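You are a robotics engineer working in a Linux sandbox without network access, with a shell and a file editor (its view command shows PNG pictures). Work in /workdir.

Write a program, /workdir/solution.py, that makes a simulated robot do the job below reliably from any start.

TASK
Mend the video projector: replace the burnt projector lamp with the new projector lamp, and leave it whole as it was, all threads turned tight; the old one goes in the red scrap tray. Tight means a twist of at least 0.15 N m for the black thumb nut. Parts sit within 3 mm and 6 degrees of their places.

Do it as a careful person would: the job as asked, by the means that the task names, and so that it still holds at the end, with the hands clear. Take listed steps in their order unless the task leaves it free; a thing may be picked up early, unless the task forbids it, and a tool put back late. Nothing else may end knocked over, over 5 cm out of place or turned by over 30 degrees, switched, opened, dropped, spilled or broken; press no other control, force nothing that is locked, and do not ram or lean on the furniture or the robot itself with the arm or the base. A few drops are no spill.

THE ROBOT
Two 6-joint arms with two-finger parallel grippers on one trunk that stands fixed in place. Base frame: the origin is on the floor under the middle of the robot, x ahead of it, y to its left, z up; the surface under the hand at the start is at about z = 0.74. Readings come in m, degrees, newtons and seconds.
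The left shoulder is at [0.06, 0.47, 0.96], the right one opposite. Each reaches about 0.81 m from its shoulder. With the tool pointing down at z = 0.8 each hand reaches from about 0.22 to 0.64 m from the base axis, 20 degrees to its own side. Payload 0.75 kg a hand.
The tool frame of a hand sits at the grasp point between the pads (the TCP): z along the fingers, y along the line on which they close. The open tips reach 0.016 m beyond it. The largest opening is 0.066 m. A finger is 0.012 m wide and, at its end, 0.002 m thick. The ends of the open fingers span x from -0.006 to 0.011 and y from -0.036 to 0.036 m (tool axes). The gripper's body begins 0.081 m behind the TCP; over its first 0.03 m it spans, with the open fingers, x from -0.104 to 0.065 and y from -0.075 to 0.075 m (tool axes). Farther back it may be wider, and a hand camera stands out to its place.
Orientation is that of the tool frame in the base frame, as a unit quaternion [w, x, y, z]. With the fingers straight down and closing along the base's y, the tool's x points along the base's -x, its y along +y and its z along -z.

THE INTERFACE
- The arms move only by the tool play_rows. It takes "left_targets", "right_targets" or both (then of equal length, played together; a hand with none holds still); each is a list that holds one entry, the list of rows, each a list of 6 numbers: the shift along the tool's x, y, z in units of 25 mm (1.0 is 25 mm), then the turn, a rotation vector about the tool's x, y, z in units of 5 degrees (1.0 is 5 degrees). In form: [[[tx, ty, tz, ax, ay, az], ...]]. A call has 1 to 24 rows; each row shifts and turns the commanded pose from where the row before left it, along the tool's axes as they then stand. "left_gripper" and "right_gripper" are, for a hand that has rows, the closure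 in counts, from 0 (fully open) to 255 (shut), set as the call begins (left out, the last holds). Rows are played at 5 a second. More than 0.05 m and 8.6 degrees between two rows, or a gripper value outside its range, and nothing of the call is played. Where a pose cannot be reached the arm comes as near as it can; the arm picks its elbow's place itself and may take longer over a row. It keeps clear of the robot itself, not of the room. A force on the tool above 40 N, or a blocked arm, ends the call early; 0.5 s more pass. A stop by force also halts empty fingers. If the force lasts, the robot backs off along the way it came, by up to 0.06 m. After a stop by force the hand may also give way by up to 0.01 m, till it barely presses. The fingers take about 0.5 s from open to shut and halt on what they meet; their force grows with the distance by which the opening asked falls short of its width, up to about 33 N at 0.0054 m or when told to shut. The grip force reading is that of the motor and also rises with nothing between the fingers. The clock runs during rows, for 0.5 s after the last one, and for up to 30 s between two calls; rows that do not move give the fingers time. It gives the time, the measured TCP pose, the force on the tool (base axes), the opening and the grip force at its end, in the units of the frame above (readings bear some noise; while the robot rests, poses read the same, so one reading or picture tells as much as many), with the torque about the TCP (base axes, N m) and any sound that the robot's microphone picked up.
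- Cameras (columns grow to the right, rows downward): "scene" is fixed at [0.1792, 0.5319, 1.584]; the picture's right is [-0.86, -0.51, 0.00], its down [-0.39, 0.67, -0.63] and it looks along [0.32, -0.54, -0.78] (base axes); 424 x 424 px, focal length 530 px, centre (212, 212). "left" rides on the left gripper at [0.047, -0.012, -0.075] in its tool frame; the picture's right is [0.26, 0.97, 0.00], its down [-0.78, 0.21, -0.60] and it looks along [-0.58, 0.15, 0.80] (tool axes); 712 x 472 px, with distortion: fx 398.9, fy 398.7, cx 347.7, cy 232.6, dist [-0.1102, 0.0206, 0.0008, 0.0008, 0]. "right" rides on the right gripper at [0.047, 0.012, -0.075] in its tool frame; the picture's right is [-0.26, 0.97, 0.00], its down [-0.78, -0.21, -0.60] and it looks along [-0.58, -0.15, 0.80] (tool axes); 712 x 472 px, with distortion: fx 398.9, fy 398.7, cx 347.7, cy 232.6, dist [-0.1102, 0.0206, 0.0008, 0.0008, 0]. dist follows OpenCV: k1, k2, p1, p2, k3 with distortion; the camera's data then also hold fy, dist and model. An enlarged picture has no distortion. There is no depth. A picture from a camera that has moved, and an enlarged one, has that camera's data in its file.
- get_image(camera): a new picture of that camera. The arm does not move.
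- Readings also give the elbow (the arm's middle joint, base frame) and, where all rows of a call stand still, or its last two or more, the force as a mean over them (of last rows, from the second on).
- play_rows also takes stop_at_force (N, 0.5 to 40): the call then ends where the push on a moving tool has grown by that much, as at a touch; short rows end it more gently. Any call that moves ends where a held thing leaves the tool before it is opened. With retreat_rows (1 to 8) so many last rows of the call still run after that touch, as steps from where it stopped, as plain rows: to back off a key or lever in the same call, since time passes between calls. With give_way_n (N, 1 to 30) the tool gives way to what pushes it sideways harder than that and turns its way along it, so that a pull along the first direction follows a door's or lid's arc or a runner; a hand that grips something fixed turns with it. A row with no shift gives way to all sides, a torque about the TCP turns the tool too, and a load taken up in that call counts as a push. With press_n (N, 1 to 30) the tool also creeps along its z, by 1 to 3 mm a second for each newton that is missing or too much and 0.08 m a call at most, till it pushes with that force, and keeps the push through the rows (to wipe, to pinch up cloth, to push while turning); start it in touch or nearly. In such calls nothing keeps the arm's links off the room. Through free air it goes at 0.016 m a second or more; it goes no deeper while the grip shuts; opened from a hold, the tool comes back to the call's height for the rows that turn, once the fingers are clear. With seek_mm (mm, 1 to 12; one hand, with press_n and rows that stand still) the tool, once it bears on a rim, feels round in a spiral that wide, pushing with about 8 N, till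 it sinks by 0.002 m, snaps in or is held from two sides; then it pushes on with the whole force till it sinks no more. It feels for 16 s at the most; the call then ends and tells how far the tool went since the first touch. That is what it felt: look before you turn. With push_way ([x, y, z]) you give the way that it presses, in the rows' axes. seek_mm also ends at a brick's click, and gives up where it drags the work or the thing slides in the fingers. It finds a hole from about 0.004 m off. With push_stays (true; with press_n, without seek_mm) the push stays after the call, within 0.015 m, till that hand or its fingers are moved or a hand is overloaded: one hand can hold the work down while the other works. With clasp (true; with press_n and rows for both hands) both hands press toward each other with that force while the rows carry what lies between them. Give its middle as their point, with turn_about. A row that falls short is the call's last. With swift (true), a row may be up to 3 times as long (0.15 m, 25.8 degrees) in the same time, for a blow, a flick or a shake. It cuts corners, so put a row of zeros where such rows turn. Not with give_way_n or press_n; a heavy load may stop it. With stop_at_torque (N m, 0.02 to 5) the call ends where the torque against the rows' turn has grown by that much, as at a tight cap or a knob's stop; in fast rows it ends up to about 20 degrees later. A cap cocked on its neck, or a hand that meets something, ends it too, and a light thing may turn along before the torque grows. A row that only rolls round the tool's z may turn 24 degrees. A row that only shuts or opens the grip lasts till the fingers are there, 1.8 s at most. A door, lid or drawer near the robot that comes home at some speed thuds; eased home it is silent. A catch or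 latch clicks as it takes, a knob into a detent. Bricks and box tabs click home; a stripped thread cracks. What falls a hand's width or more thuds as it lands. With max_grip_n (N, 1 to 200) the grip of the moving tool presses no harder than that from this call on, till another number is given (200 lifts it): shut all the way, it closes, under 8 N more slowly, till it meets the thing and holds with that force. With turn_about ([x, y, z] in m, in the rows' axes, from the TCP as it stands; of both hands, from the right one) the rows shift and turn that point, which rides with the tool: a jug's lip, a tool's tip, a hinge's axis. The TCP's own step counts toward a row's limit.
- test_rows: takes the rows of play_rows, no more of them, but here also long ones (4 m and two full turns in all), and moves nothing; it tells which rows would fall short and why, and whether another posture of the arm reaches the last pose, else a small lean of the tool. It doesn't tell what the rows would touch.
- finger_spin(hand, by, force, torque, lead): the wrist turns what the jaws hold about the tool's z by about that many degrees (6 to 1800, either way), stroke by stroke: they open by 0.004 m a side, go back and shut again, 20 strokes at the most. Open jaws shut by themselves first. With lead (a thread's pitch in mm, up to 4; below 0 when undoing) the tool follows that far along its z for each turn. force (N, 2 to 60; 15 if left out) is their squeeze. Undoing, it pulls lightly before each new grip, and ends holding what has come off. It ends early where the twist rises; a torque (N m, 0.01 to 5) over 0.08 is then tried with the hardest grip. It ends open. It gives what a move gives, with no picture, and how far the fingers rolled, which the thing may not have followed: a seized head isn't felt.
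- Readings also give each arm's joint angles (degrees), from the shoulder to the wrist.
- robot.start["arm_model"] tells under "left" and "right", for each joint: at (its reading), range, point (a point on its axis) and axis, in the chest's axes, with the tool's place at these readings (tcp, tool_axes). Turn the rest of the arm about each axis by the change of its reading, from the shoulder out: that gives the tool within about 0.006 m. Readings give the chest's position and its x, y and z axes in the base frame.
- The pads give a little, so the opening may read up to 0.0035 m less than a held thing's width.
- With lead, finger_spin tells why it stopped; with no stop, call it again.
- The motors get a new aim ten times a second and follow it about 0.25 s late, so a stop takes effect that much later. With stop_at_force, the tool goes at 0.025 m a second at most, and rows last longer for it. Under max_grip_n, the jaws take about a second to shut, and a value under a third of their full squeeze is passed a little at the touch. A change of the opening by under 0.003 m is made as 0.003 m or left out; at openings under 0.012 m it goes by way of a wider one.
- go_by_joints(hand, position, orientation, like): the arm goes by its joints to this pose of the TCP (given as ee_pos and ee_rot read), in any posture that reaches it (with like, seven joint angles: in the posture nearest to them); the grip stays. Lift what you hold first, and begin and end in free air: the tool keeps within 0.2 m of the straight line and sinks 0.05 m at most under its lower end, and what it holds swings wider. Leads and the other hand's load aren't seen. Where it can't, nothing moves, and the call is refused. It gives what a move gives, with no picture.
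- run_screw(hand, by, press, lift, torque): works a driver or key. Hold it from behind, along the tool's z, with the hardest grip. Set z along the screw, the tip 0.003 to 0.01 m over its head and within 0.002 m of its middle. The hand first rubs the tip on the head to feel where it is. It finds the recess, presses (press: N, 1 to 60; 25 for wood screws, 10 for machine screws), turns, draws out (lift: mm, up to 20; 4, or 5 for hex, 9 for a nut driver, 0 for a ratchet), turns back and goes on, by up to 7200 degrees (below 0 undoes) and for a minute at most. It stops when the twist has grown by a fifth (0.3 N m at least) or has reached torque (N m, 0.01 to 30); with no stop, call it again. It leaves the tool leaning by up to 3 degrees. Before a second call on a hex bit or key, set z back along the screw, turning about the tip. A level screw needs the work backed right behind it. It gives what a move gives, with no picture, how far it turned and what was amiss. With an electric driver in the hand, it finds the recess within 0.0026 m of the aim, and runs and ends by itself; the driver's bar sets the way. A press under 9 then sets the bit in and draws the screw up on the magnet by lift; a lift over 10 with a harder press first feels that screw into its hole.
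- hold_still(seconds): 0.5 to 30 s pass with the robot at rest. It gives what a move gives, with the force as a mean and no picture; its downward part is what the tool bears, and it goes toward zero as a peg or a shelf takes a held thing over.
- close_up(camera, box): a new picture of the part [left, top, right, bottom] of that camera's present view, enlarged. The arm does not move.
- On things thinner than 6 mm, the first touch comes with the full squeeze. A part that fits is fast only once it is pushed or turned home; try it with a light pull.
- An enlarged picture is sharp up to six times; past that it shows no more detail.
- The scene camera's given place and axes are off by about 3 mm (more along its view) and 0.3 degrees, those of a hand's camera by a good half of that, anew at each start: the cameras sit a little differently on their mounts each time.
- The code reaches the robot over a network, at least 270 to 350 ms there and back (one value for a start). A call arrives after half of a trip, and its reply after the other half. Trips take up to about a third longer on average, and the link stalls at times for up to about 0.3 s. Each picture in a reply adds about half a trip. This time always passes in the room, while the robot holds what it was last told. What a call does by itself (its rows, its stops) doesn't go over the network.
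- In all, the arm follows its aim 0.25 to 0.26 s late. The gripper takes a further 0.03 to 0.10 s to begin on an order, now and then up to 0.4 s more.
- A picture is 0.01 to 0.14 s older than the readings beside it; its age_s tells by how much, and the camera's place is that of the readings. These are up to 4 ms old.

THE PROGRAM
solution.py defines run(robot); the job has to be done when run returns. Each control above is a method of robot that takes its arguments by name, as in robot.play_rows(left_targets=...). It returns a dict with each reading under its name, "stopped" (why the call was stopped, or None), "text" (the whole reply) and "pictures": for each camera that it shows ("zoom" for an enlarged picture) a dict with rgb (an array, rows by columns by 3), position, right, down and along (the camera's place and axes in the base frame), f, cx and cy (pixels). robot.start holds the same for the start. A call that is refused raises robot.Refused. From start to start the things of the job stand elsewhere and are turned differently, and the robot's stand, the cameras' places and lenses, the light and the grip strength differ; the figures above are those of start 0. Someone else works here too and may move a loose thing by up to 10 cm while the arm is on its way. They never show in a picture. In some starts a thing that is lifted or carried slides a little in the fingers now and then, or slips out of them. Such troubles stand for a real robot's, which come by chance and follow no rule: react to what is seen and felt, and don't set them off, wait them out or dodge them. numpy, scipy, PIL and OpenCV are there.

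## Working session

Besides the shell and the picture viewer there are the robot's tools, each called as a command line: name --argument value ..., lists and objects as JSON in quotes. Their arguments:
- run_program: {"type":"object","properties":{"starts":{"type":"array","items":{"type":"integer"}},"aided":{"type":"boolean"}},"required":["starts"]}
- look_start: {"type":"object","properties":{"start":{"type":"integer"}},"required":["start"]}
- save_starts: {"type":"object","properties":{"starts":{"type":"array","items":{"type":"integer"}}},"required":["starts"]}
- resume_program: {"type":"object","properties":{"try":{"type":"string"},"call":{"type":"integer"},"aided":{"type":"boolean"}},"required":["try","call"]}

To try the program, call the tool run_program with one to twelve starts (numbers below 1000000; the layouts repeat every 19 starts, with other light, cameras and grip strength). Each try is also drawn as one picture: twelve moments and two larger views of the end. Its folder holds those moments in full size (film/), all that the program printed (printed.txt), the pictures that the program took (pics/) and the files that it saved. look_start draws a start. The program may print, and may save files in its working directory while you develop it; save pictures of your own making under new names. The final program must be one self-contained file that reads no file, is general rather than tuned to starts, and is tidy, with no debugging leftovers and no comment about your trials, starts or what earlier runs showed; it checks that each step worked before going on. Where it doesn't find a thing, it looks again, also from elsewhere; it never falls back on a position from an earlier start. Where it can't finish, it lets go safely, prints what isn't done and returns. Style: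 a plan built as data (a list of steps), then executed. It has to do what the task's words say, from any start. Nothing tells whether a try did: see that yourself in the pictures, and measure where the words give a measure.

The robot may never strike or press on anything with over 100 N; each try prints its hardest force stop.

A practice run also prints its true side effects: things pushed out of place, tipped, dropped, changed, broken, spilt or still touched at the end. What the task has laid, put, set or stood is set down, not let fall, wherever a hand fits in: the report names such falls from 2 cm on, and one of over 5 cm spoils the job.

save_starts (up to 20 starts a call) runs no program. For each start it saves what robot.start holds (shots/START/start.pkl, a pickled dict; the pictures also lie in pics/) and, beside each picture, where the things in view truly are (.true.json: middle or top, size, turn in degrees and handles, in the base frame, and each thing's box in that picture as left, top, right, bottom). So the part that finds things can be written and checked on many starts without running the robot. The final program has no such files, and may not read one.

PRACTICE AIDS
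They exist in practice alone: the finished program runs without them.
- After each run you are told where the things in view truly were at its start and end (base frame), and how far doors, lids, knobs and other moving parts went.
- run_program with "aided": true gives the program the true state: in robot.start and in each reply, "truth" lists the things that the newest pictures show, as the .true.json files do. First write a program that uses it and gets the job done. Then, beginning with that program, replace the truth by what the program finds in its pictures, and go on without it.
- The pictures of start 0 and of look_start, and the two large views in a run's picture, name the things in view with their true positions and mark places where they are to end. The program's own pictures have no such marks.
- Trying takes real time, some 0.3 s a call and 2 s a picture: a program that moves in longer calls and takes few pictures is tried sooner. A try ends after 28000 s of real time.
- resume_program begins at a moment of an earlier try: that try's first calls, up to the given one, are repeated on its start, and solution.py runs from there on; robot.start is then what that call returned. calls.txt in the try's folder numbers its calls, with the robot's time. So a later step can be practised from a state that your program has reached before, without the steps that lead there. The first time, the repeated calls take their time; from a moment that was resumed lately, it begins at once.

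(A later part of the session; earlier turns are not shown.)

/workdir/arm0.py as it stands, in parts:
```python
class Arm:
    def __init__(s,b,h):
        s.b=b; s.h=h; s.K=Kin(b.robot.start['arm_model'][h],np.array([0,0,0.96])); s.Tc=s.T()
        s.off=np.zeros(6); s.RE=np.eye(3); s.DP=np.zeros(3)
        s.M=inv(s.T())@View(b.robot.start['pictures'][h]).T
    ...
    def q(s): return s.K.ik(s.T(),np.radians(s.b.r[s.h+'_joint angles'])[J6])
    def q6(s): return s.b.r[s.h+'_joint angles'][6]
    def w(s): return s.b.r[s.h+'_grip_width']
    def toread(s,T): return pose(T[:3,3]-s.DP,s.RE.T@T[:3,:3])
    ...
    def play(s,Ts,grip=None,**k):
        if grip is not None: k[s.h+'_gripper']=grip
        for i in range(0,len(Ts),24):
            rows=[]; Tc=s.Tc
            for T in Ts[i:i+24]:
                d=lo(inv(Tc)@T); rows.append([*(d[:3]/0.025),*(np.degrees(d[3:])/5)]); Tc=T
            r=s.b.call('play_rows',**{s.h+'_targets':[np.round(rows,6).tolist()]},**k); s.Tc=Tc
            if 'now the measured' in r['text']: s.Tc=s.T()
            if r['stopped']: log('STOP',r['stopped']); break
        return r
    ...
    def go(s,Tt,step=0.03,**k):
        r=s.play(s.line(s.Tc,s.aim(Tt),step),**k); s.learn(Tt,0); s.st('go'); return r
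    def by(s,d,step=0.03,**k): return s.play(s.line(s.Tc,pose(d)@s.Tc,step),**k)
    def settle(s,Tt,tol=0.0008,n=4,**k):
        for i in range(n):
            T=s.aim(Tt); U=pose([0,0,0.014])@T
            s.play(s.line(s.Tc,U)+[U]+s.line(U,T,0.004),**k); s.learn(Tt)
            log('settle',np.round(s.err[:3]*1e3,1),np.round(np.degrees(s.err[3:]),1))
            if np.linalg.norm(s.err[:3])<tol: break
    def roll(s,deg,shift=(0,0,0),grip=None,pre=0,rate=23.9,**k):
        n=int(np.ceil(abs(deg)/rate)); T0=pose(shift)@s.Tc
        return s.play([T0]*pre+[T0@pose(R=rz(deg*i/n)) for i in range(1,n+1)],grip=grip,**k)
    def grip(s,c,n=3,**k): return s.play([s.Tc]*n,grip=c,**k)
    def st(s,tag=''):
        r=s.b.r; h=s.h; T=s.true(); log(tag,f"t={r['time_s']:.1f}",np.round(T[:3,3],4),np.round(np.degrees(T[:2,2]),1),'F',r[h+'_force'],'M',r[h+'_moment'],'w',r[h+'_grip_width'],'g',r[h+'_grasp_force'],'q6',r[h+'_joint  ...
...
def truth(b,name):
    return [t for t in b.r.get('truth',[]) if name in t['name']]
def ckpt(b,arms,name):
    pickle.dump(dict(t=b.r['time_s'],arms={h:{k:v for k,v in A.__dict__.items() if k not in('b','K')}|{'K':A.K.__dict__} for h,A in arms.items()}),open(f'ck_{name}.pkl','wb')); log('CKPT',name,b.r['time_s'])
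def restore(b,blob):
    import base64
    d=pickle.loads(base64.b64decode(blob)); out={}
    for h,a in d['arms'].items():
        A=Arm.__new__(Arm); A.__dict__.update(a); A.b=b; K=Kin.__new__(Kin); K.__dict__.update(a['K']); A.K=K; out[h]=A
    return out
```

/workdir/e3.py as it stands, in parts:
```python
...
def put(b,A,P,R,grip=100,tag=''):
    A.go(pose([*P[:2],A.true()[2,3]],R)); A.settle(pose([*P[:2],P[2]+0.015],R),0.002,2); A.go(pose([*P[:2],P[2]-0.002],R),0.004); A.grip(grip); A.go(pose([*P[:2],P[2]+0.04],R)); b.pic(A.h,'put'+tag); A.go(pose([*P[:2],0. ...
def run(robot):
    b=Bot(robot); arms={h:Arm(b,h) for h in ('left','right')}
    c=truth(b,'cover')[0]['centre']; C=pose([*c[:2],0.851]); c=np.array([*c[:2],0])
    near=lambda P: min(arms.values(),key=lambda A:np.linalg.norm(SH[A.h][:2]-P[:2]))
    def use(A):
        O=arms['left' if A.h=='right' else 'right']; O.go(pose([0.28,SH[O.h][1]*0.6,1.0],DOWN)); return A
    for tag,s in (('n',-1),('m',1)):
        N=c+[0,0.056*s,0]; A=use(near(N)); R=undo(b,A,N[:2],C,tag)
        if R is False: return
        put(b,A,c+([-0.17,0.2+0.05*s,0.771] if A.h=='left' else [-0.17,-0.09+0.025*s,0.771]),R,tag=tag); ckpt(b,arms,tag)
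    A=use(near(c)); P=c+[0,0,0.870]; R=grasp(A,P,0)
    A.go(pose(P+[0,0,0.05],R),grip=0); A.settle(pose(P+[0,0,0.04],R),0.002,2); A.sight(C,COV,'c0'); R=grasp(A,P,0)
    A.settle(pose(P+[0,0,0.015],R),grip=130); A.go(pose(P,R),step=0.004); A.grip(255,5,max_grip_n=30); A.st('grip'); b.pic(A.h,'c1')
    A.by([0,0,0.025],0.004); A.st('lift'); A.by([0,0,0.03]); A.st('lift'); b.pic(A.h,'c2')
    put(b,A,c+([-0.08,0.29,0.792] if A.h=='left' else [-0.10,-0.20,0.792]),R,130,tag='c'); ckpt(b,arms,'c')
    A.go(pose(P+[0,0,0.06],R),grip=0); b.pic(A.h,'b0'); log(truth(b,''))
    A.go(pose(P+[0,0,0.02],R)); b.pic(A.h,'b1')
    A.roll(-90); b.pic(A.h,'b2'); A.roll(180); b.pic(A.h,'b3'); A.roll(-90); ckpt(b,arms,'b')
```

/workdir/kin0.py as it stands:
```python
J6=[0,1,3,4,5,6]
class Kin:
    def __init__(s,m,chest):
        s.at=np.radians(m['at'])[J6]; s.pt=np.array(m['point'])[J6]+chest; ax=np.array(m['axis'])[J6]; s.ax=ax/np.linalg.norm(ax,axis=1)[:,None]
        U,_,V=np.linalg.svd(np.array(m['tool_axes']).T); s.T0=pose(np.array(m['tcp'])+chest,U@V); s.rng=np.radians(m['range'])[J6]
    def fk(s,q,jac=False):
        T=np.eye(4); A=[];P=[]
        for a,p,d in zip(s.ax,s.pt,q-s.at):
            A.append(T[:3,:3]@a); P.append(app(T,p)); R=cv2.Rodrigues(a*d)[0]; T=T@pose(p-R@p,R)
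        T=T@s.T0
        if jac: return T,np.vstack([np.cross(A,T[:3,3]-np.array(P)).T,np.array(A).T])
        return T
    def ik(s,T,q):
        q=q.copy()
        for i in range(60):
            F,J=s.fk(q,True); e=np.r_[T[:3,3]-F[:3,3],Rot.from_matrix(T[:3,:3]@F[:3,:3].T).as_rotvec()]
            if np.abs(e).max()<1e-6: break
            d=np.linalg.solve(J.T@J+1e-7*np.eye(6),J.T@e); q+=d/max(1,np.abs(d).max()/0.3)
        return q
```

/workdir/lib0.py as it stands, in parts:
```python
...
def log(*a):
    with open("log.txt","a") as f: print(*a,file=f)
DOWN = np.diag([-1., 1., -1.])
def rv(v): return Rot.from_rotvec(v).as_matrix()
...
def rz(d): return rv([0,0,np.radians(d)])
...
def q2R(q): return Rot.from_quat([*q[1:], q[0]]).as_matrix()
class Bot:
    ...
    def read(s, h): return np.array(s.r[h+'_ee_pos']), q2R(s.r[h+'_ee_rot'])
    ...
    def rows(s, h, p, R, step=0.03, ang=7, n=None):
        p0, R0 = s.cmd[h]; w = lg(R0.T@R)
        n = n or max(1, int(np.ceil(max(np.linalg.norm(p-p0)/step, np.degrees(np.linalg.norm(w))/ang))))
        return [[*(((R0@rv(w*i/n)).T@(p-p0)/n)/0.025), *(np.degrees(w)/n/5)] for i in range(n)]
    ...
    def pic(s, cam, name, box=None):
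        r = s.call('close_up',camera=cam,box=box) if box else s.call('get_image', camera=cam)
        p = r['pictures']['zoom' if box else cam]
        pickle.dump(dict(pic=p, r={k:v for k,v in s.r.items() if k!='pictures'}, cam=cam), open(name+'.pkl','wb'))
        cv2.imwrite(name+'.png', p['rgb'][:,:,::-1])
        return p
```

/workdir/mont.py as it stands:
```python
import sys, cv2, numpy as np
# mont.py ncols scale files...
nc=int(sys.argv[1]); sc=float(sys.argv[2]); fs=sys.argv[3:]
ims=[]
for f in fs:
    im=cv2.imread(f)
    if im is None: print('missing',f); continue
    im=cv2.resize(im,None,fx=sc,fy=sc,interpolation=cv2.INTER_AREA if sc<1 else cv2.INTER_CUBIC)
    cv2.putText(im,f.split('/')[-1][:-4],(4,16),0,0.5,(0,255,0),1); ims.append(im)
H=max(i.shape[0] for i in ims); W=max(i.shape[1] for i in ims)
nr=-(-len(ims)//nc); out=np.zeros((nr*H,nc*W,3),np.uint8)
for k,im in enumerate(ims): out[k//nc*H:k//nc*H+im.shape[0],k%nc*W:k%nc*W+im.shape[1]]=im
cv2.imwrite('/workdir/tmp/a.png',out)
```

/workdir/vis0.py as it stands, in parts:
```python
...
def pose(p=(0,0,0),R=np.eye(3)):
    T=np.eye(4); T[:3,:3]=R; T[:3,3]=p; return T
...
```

View /workdir/tmp/a.png

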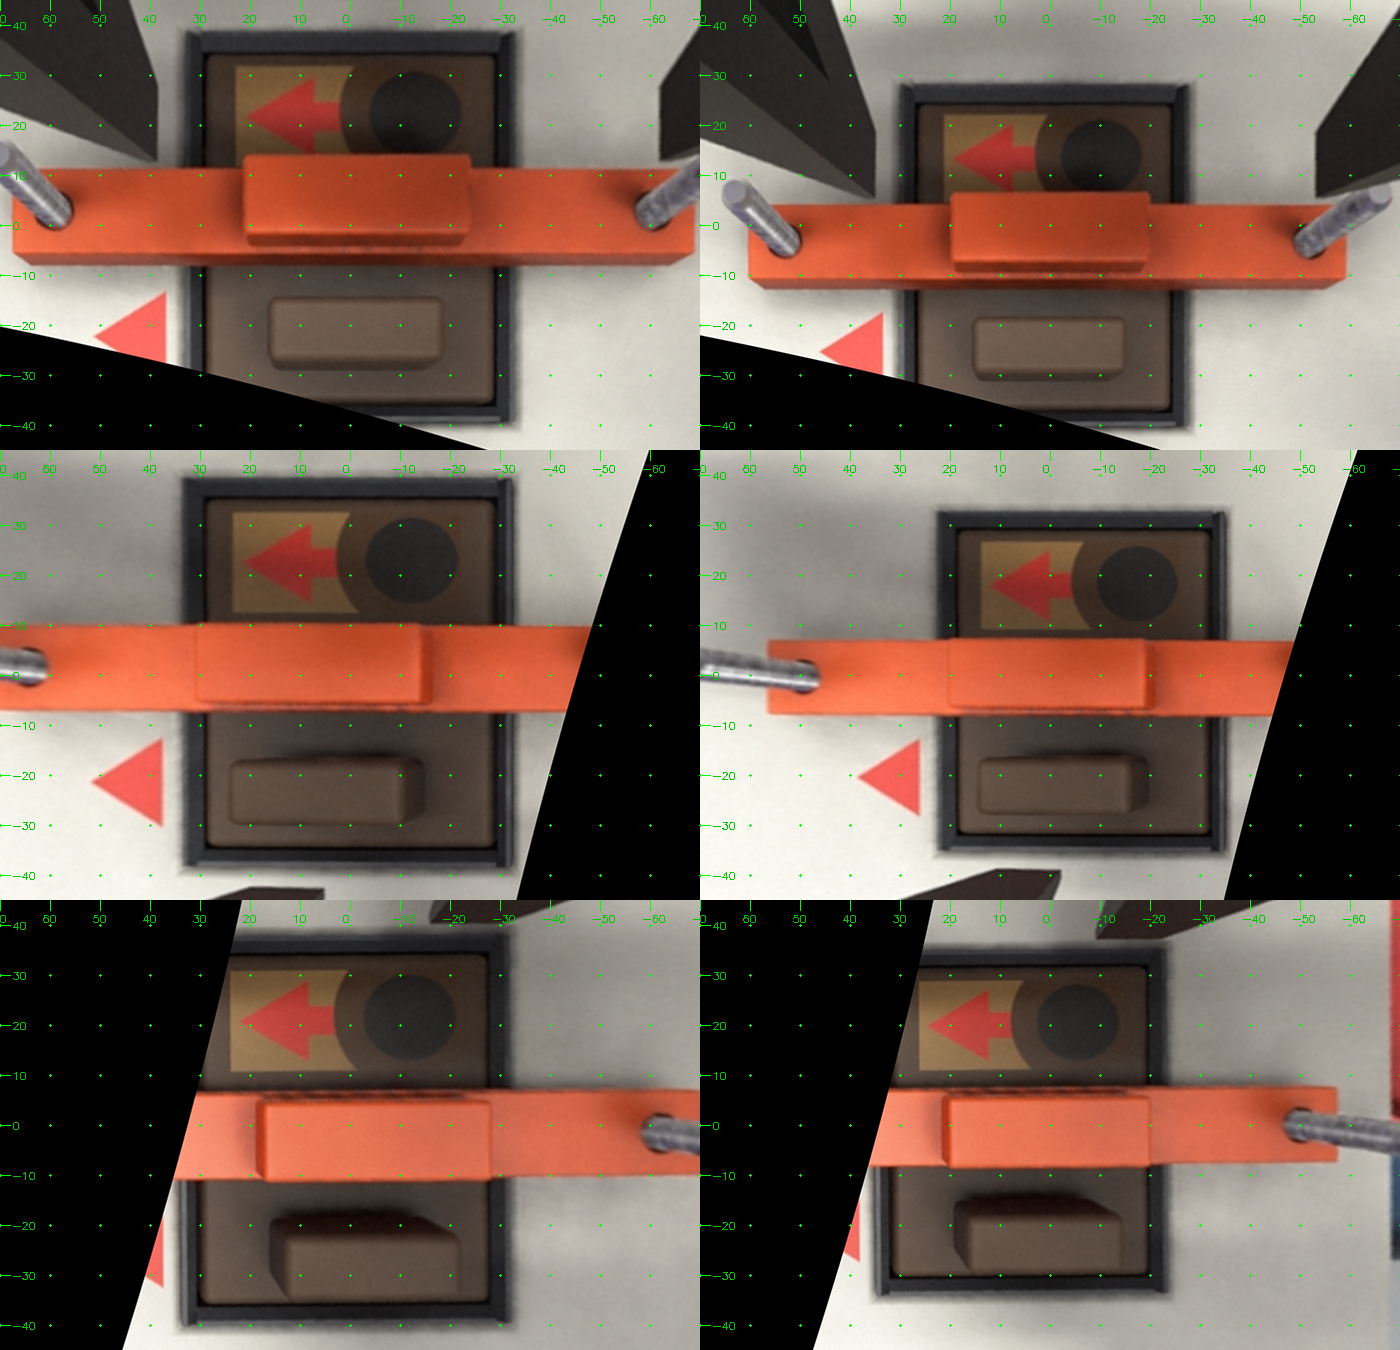

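```bash
cd /workdir && python - <<'EOF'
s=open('arm0.py').read()
s=s.replace("def q6(s): return s.b.r[s.h+'_joint angles'][6]","def q6(s): return s.b.r[s.h+'_joint angles'][6]*(1 if s.h=='right' else -1)")
s=s.replace("            if 'now the measured' in r['text']","            with open('raw.pkl','ab') as f: pickle.dump(dict(h=s.h,Tc=s.Tc,k=k,n=len(rows),r={a:b for a,b in r.items() if a not in('pictures','truth')}),f)\n            if 'now the measured' in r['text']")
open('arm0.py','w').write(s)
e=open('e3.py').read(); open('sk3.py','w').write(e[:e.index('def run(')])
EOF
cat > ckblob.py <<'EOF'
import sys,base64,pickle,os
f=sys.argv[1]; d=pickle.load(open(f,'rb')); print('BLOB=',repr(base64.b64encode(open(f,'rb').read()).decode()))
c=[l.split() for l in open(os.path.dirname(f)+'/calls.txt')]; print('call',[x[0] for x in c if abs(float(x[1])-d['t'])<0.051],file=sys.stderr)
EOF
cat > e4.py <<'EOF'
def pick(b,A,P,R,opening,tag,lift):
    A.go(pose(P+[0,0,0.04],R),grip=opening); A.settle(pose(P+[0,0,0.015],R)); A.go(pose(P,R),step=0.004); A.grip(255,5,max_grip_n=30); A.st('grip'); b.pic(A.h,tag+'1')
    A.by([0,0,lift],0.005); A.st('lift'); A.by([0,0,0.02]); A.st('lift'); b.pic(A.h,tag+'2'); log(truth(b,'bar'),truth(b,'burnt'))
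def run(robot):
    b=Bot(robot); arms=restore(b,BLOB); A=arms['right']; c=np.array([0.447,-0.135,0])
    pick(b,A,c+[0,0,0.8535],DOWN,50,'bar',0.04)
    put(b,A,np.array([0.30,-0.10,0.7755]),DOWN,50,'bar'); ckpt(b,arms,'bar')
    R=DOWN@rz(-90); P=c+[-0.0235,0,0.8485]
    A.go(pose(P+[0,0,0.06],R),grip=0); b.pic('right','l0')
    pick(b,A,P,R,130,'old',0.06)
    T=np.array([0.497-0.0235,-0.325,0.8265]); put(b,A,T,R,130,'old'); ckpt(b,arms,'old'); b.pic('right','tray'); log(truth(b,'burnt'))
    A.go(pose(c+[0,0,0.93],DOWN),grip=0); b.pic('right','w0'); A.go(pose(c+[0,0,0.89],DOWN)); b.pic('right','w1')
    A.roll(-90); b.pic('right','w2'); A.roll(180); b.pic('right','w3'); A.roll(-90)
    A.go(pose(c+[-0.07,0.03,1.0],DOWN)); b.pic('right','w4'); A.go(pose(c+[-0.1,-0.05,0.93],DOWN)); b.pic('right','w5')
    A.go(pose([0.28,-0.28,1.0],DOWN))
    L=arms['left']; n=truth(b,'new')
    P=np.array([0.457,0.156,0.87]); L.go(pose(P+[-0.03,0,0.08],DOWN)); b.pic('left','new0'); L.go(pose(P,DOWN)); b.pic('left','new1'); L.roll(-90); b.pic('left','new2'); L.roll(180); b.pic('left','new3'); L.roll(-90)
    log(truth(b,'new')); ckpt(b,arms,'new')
    rng=np.random.default_rng(0)
    for B,cen in ((L,[0.40,0.2,0.93]),(L,[0.3,0.3,0.93]),(L,[0.43,0.04,0.93]),(L,[0.28,0.28,1.0]),(A,[0.44,-0.07,0.93]),(A,[0.35,-0.25,0.93])):
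        for i in range(7):
            B.go(pose(cen+rng.normal(size=3)*0.008,rv(rng.normal(size=3)*0.03)@DOWN@rz(rng.uniform(-30,30)))); B.play([B.Tc]*4)
EOF
(cat lib0.py vis0.py kin0.py arm0.py sk3.py; python ckblob.py runs/012_start3/ck_b.pkl; cat e4.py) > solution.py; python -c "import solution"; tail -2 runs/012_start3/calls.txt
```

```text
134 301.1 s get_image
135 303.0 s play_rows
call ['135']
```

resume_program --try "012_start3" --call 135 --aided true

```text
start 3: the program ran to its end; ended at 550 s after 145 calls; force stops 0; side effects: none; picture: runs/013_start3/film.png
truly, at the start (base frame, m): new projector lamp middle [0.457, 0.156, 0.786], turned -14.0 degrees; grey lamp cover middle [0.447, -0.135, 0.848], turned -90.0 degrees; black thumb nut middle [0.447, -0.079, 0.858], turned -90.0 degrees; black thumb nut middle [0.447, -0.191, 0.858], turned -90.0 degrees; red scrap tray top [0.497, -0.325, 0.756], turned 90.0 degrees; video projector middle [0.439, -0.08, 0.807], turned -90.0 degrees; red scrap tray middle [0.497, -0.325, 0.766], turned -90.0 degrees; green polish jar middle [0.272, 0.262, 0.769], turned -90.0 degrees; blue screen spray middle [0.272, -0.44, 0.795], turned -90.0 degrees; red screen brush middle [0.268, 0.322, 0.785], turned -90.0 degrees; blue job board middle [0.507, -0.09, 0.746], turned -90.0 degrees; yellow swab tube middle [0.268, -0.498, 0.78], turned -90.0 degrees; purple screen cloth middle [0.413, -0.5, 0.759], its own corners [[0.345, -0.41, 0.759], [0.418, -0.492, 0.741], [0.466, -0.546, 0.741], [0.441, -0.397, 0.74]], 24% lying open; projector leaflet middle [0.682, -0.09, 0.885], turned -90.0 degrees; orange dust blower middle [0.582, -0.455, 0.792], turned -90.0 degrees
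truly, at the end (base frame, m): new projector lamp middle [0.457, 0.156, 0.786], turned -14.0 degrees; orange retaining bar middle [0.298, -0.101, 0.761], turned -90.0 degrees; grey lamp cover middle [0.342, -0.337, 0.77], turned -90.0 degrees; black thumb nut middle [0.273, -0.204, 0.759], turned 140.0 degrees; black thumb nut middle [0.277, -0.251, 0.759], turned -160.0 degrees; burnt projector lamp middle [0.488, -0.302, 0.785], turned -66.0 degrees; red scrap tray top [0.497, -0.325, 0.756], turned 90.0 degrees; red screen brush middle [0.268, 0.322, 0.785], turned -90.0 degrees; green polish jar middle [0.272, 0.262, 0.769], turned -90.0 degrees; blue screen spray middle [0.272, -0.44, 0.795], turned -90.0 degrees; red scrap tray middle [0.497, -0.325, 0.766], turned -90.0 degrees; video projector middle [0.437, -0.081, 0.807], turned -91.0 degrees; yellow swab tube middle [0.268, -0.498, 0.78], turned -90.0 degrees; purple screen cloth middle [0.413, -0.5, 0.759], its own corners [[0.345, -0.41, 0.759], [0.418, -0.492, 0.741], [0.466, -0.546, 0.741], [0.441, -0.397, 0.74]], 24% lying open; blue job board middle [0.507, -0.09, 0.746], turned -90.0 degrees; screen care caddy middle [0.452, 0.335, 0.755], turned -90.0 degrees
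```

```bash
cd /workdir; r=$(ls -d runs/* | tail -1); echo $r; grep -v "^go" $r/log.txt | cut -c1-420 | head -50;  python mont.py 3 0.75 $r/{bar1,bar2,putbar,old1,old2,putold,w0,w1,w2,w3,w4,w5}.png
```

```text
runs/013_start3
settle [-0.8  3.3 -2.4] [ 0.3 -0.3  0.2]
settle [-1.5  2.   1. ] [-0.1  0.   0.3]
settle [ 0.6 -1.2  0.1] [ 0.   0.1 -0.1]
settle [ 0.7 -1.2  0.3] [ 0.  -0.  -0.1]
grip t=316.9 [ 0.4457 -0.1344  0.8545] [-0.1 -0.1] F [-3.6, -3.2, 2.3] M [0.07, -0.13, -0.06] w 0.0387 g 33.1 q6 37.9 []
lift t=320.2 [ 0.445  -0.1348  0.8754] [-0.7 -0.5] F [6.0, 5.4, -7.7] M [0.25, -0.25, 0.06] w 0.0387 g 33.2 q6 37.9 []
lift t=321.2 [ 0.4414 -0.1381  0.896 ] [-1.7 -1.3] F [-0.1, -0.5, -3.1] M [0.1, -0.01, 0.09] w 0.0387 g 32.9 q6 38.1 []
[{'name': 'orange retaining bar', 'centre': [0.439, -0.141, 0.88], 'size': [0.128, 0.016, 0.018], 'yaw': -91.0, 'tilt': 2, 'foot_top_z': [0.87, 0.891]}] [{'name': 'burnt projector lamp', 'centre': [0.444, -0.136, 0.812], 'size': [0.058, 0.07, 0.067], 'yaw': -91.0, 'tilt': 0, 'foot_top_z': [0.778, 0.845]}]
settle [ 0.  -1.3  0. ] [0.  0.3 0.2]
CKPT bar 335.1
settle [ 2.4 -1.2 -0.7] [-0.  -0.1 -0.3]
settle [ 1.7 -0.1  0.6] [ 0.1 -0.2 -0.4]
settle [ 0.4 -0.2  0. ] [-0.1 -0.  -0.4]
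grip t=351.0 [ 0.4249 -0.1351  0.848 ] [-0.  -0.2] F [-0.8, -0.4, 3.6] M [0.06, -0.24, 0.09] w 0.0112 g 32.5 q6 -50.2 []
lift t=355.2 [ 0.4232 -0.1362  0.8909] [-1.  -0.7] F [4.6, 4.4, -6.7] M [0.47, -0.38, 0.17] w 0.0114 g 33.2 q6 -50.0 []
lift t=356.3 [ 0.4188 -0.1402  0.9086] [-2.  -1.6] F [0.3, 0.3, -4.9] M [0.09, 0.03, 0.07] w 0.0114 g 33.5 q6 -49.8 []
[{'name': 'orange retaining bar', 'centre': [0.298, -0.101, 0.761], 'size': [0.128, 0.016, 0.018], 'yaw': -90.0, 'tilt': 0, 'foot_top_z': [0.752, 0.769]}] [{'name': 'burnt projector lamp', 'centre': [0.439, -0.142, 0.872], 'size': [0.058, 0.07, 0.067], 'yaw': -91.0, 'tilt': 1, 'foot_top_z': [0.837, 0.906]}]
settle [ 0.1  1.5 -0.1] [-0.1 -0.2  1. ]
CKPT old 368.6
[{'name': 'burnt projector lamp', 'centre': [0.488, -0.302, 0.785], 'size': [0.058, 0.07, 0.067], 'yaw': -66.0, 'tilt': 90, 'foot_top_z': [0.756, 0.814]}]
[{'name': 'new projector lamp', 'centre': [0.457, 0.156, 0.786], 'size': [0.058, 0.07, 0.067], 'yaw': -14.0, 'tilt': 0, 'foot_top_z': [0.752, 0.819]}]
CKPT new 401.3
```

View /workdir/tmp/a.png

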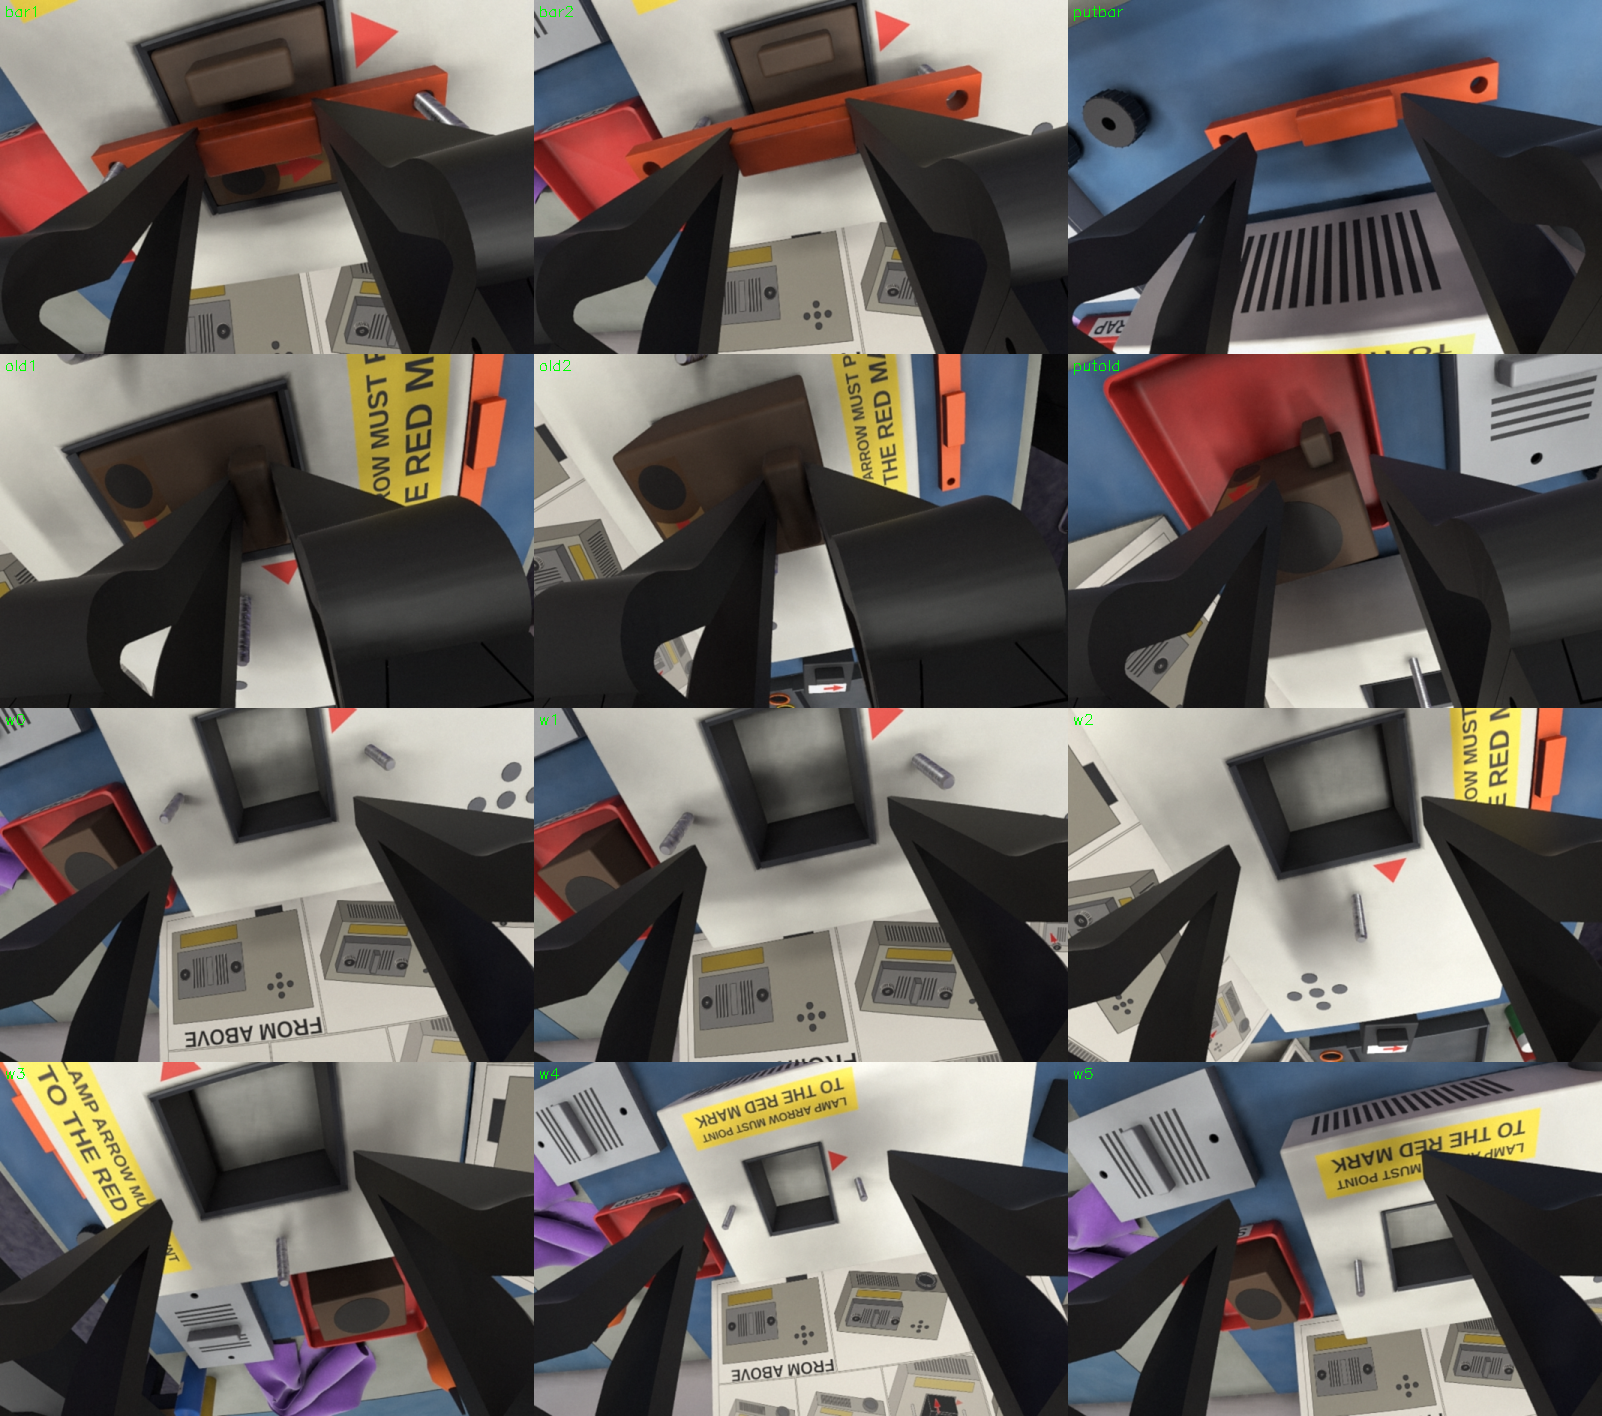

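```bash
cd /workdir && cat > tmp/ident.py <<'EOF'
import sys
exec(open('/workdir/dv2.py').read()); exec(open('/workdir/kin0.py').read())
import matplotlib; matplotlib.use('Agg'); import matplotlib.pyplot as plt
def raws(f):
    out=[]
    with open(f,'rb') as fh:
        while True:
            try: out.append(pickle.load(fh))
            except EOFError: return out
st=pickle.load(open('/workdir/shots/3/start.pkl','rb')); K={h:Kin(st['arm_model'][h],np.array([0,0,0.96])) for h in ('left','right')}
D=raws('/workdir/runs/013_start3/raw.pkl'); rows=[]
for d in D:
    h=d['h']; r=d['r']; k=K[h]; T=pose(r[h+'_ee_pos'],q2R(r[h+'_ee_rot'])); q=k.ik(T,np.radians(r[h+'_joint angles'])[J6]); qc=k.ik(d['Tc'],q); _,J=k.fk(q,True)
    tau=-J.T@np.r_[r[h+'_force'],r[h+'_moment']]
    rows.append((h,d['n'],q,qc,tau,r['time_s'],r[h+'_grip_width']))
pickle.dump(rows,open('/workdir/tmp/rows.pkl','wb'))
fig,ax=plt.subplots(2,3,figsize=(15,9))
for j in range(6):
    a=ax.flat[j]
    for h,m in (('left','x'),('right','o')):
        R=[x for x in rows if x[0]==h]
        a.scatter([x[4][j] for x in R],[np.degrees(x[3][j]-x[2][j]) for x in R],c=[np.degrees(x[2][3-1]) for x in R],marker=m,s=18)
    a.set_title(f'joint {j}'); a.grid()
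plt.tight_layout(); plt.savefig('/workdir/tmp/a.png',dpi=90)
for x in rows[-30:]: print(x[0],x[1],np.round(np.degrees(x[2]),1),np.round(np.degrees(x[3]-x[2]),2),np.round(x[4],2))
EOF
python tmp/ident.py
```

```text
Traceback (most recent call last):
  File "/workdir/tmp/ident.py", line 3, in <module>
    import matplotlib; matplotlib.use('Agg'); import matplotlib.pyplot as plt
    ^^^^^^^^^^^^^^^^^
ModuleNotFoundError: No module named 'matplotlib'
```

View /workdir/tmp/a.png

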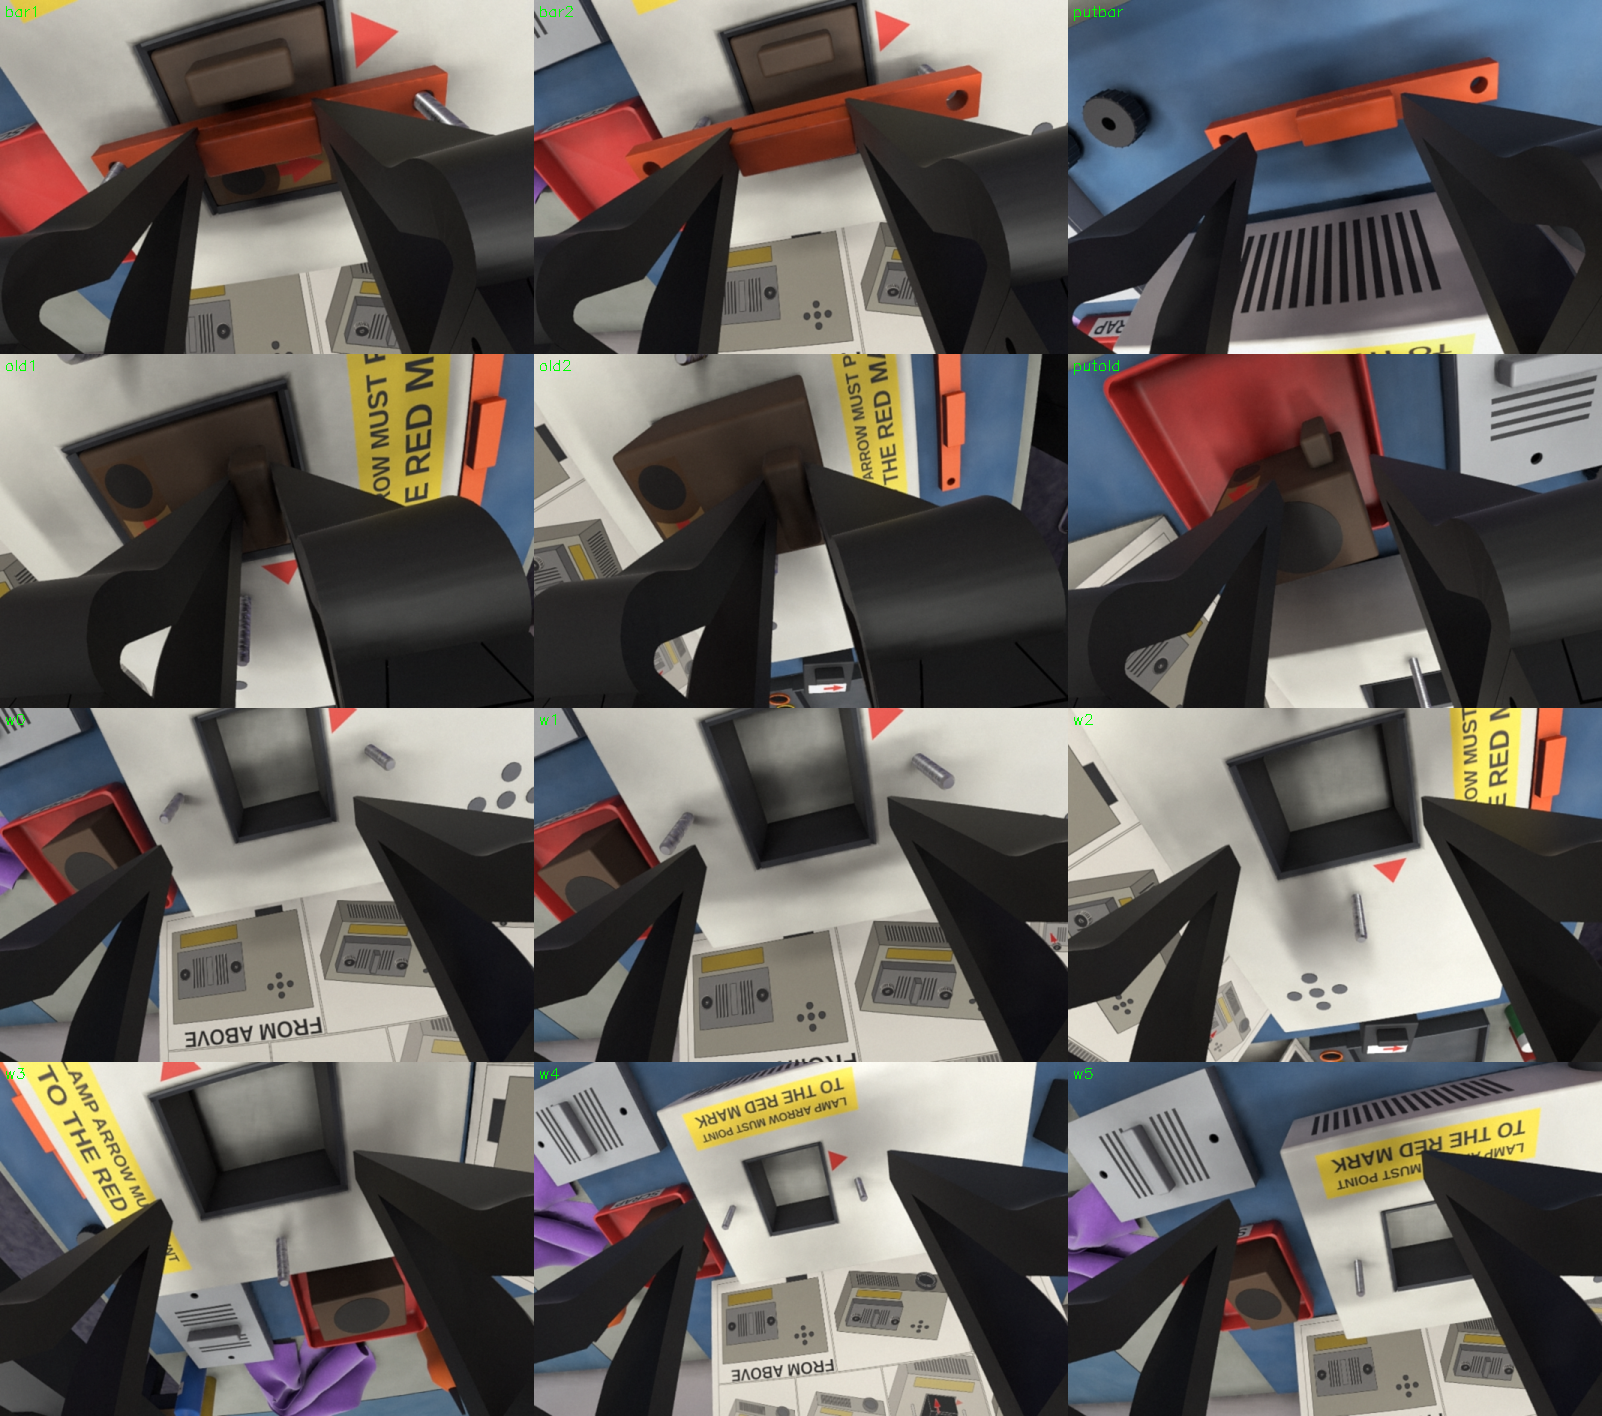

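```bash
cd /workdir && cat > tmp/ident.py <<'EOF'
import sys
exec(open('/workdir/dv2.py').read()); exec(open('/workdir/kin0.py').read())
def raws(f):
    out=[]
    with open(f,'rb') as fh:
        while True:
            try: out.append(pickle.load(fh))
            except EOFError: return out
st=pickle.load(open('/workdir/shots/3/start.pkl','rb')); K={h:Kin(st['arm_model'][h],np.array([0,0,0.96])) for h in ('left','right')}
D=raws('/workdir/runs/013_start3/raw.pkl'); rows=[]
for d in D:
    h=d['h']; r=d['r']; k=K[h]; T=pose(r[h+'_ee_pos'],q2R(r[h+'_ee_rot'])); q=k.ik(T,np.radians(r[h+'_joint angles'])[J6]); qc=k.ik(d['Tc'],q); _,J=k.fk(q,True)
    tau=-J.T@np.r_[r[h+'_force'],r[h+'_moment']]
    rows.append((h,d['n'],q,qc,tau,r['time_s'],J,T))
for x in rows[-24:]: print(x[0],x[1],np.round(np.degrees(x[2]),1),np.round(np.degrees(x[3]-x[2]),2),np.round(x[4],2))
for h in ('left','right'):
  R=[x for x in rows if x[0]==h]
  for j in range(6):
    y=np.array([np.degrees(x[3][j]-x[2][j]) for x in R]); X=np.array([[x[4][j],1,x[6][2,j],x[6][2,j]-(0.2*np.cross(x[6][3:,j],x[7][:3,2])[2])] for x in R])
    if j not in (1,2): X=X[:,:2]
    else: X=X[:,[0,1,2]]
    c=np.linalg.lstsq(X,y,rcond=None)[0]; print(h,j,np.round(c,3),'K',np.round(57.3/c[0]),'rms',np.round(np.std(y-X@c),3),'of',np.round(y.std(),2), 'tau range',np.round(np.percentile(X[:,0],[3,97]),2))
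EOF
python tmp/ident.py
```

```text
right 1 [46.3 46.5 43.9  2.5 89.2 21.3] [ 0.42  0.88 -1.64  0.42  0.52  0.22] [-0.39 -1.64 -3.11 -0.04 -2.45  0.04]
right 4 [46.3 46.5 43.8  2.7 89.3 21.3] [ 0.42  0.84 -1.47  0.26  0.37  0.21] [-0.12 -1.39 -2.69  0.05 -2.13  0.08]
right 5 [46.4 40.1 51.9 -0.3 87.4 56. ] [ 0.09 -1.39  0.39  0.19 -0.35  0.14] [ 0.04  0.03  1.98 -0.03  2.    0.04]
right 4 [46.3 40.  51.8 -0.2 87.5 56. ] [ 0.14 -1.3   0.51  0.12 -0.47  0.08] [ 0.04  0.55  2.44 -0.    2.16  0.08]
right 1 [46.7 44.2 45.6  1.3 90.5 52.2] [ 0.32  0.72 -1.54  0.42  0.41 -0.58] [ 0.34 -1.48 -2.81  0.17 -2.16 -0.1 ]
right 4 [46.7 44.6 44.9  1.4 90.9 52. ] [ 0.3   0.34 -0.82  0.33 -0.   -0.39] [ 0.33 -0.97 -2.52  0.12 -2.13 -0.1 ]
right 3 [48.1 44.6 45.7 -0.7 91.2 67.5] [ 0.29 -1.04  0.02  0.24  0.07  0.02] [0.44 0.58 1.9  0.18 1.71 0.1 ]
right 4 [48.  44.6 45.6 -0.6 91.3 67.5] [ 0.34 -1.06  0.08  0.14 -0.03 -0.04] [0.6  1.1  2.45 0.22 1.99 0.09]
right 1 [47.1 39.7 54.8  2.3 88.2 66.4] [-0.42 -1.49  1.07  0.83 -0.51 -0.91] [-0.07  0.72  2.64 -0.1   2.18 -0.04]
right 4 [47.1 39.7 54.9  2.4 88.3 66.3] [-0.37 -1.5   0.97  0.71 -0.62 -0.74] [-0.14  0.64  2.47 -0.09  2.05 -0.1 ]
right 7 [ 36.5   4.4 106.7   1.   68.7  57. ] [-0.19 -0.76  0.75 -0.21 -0.41 -0.54] [-0.18  0.06  1.47 -0.25  0.92 -0.09]
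right 4 [ 36.5   4.3 106.9   1.   68.6  57. ] [-0.18 -0.66  0.56 -0.21 -0.32 -0.5 ] [-0.26 -0.09  1.62 -0.24  1.08 -0.08]
right 6 [ 34.2   4.3 108.6   3.1  65.6  15.1] [-0.25  0.74 -0.02  0.15 -0.07 -1.1 ] [-0.45  1.16  1.04 -0.32  0.06 -0.08]
right 4 [ 34.1   4.3 108.7   3.   65.5  14.8] [-0.22  0.75 -0.1   0.19  0.1  -0.84] [ 0.13  0.66  0.63 -0.09  0.06 -0.1 ]
right 5 [ 34.4   7.9 106.6   0.3  66.7  47.4] [ 0.18  0.79 -0.97  0.22  0.31 -0.23] [ 0.23 -0.82 -2.09  0.13 -0.94  0.06]
right 4 [ 34.4   7.9 106.5   0.3  66.7  47.5] [ 0.16  0.8  -0.9   0.22  0.23 -0.37] [ 0.15 -0.08 -1.42  0.14 -0.85  0.06]
right 4 [ 35.1   8.3 107.1   3.8  69.2  26.4] [ 0.36  0.77 -0.08  0.09  0.3  -0.77] [ 0.01  0.87  0.74 -0.02  0.1  -0.05]
right 4 [ 35.1   8.3 107.2   3.9  69.2  26.2] [ 0.36  0.76 -0.14  0.04  0.27 -0.63] [ 0.25  0.77  0.84  0.07  0.24 -0.06]
right 5 [ 36.1   3.4 112.4   1.8  64.3  57.6] [ 0.24 -0.2  -0.1   0.11 -0.06  0.11] [ 0.01 -0.03  1.79 -0.04  1.13  0.04]
right 4 [ 36.2   3.4 112.4   1.7  64.3  57.8] [ 0.19 -0.2  -0.13  0.19 -0.12 -0.08] [0.41 0.17 1.91 0.22 1.14 0.07]
right 8 [ 37.1   3.5 112.3  -1.7  61.6  11.7] [ 0.21  0.72 -1.02  0.24 -0.03 -1.38] [ 0.02 -0.04 -1.41 -0.09 -0.92 -0.05]
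right 4 [ 37.1   3.6 112.2  -1.7  61.7  11.1] [ 0.17  0.67 -0.9   0.22 -0.1  -0.82] [ 0.44 -0.08 -1.56  0.06 -0.97 -0.09]
right 6 [ 37.6   3.6 111.8  -0.9  65.4  46.1] [ 0.18 -0.15 -1.09  0.15  0.29  0.03] [-0.02 -0.99 -0.89  0.06  0.01  0.07]
right 4 [ 37.6   3.6 111.7  -0.9  65.5  46.1] [ 0.17 -0.15 -1.    0.15  0.21  0.01] [ 0.3  -1.09 -0.99  0.22 -0.05  0.05]
left 0 [ 0.002 -1.223] K 28704.0 rms 2.361 of 2.36 tau range [-0.39  0.39]
left 1 [-0.168  2.553  5.21 ] K -342.0 rms 1.192 of 1.34 tau range [-1.12  1.12]
left 2 [ 0.225 10.351 40.643] K 254.0 rms 1.89 of 1.98 tau range [-2.47  3.05]
left 3 [ 0.358 -0.495] K 160.0 rms 0.27 of 0.27 tau range [-0.22  0.23]
left 4 [0.027 0.809] K 2149.0 rms 1.342 of 1.34 tau range [-1.92  2.75]
left 5 [14.771 -2.752] K 4.0 rms 4.661 of 4.76 tau range [-0.09  0.1 ]
right 0 [0.311 0.1  ] K 184.0 rms 0.212 of 0.23 tau range [-0.45  0.44]
right 1 [0.159 0.516 1.007] K 360.0 rms 0.707 of 0.73 tau range [-2.26  1.63]
right 2 [ 0.348 -0.847 -2.025] K 165.0 rms 0.435 of 0.71 tau range [-2.79  2.45]
right 3 [0.491 0.215] K 117.0 rms 0.259 of 0.27 tau range [-0.25  0.22]
right 4 [-0.029 -0.025] K -1989.0 rms 0.357 of 0.36 tau range [-2.16  2.05]
right 5 [ 4.176 -0.369] K 14.0 rms 0.307 of 0.43 tau range [-0.1  0.1]
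```

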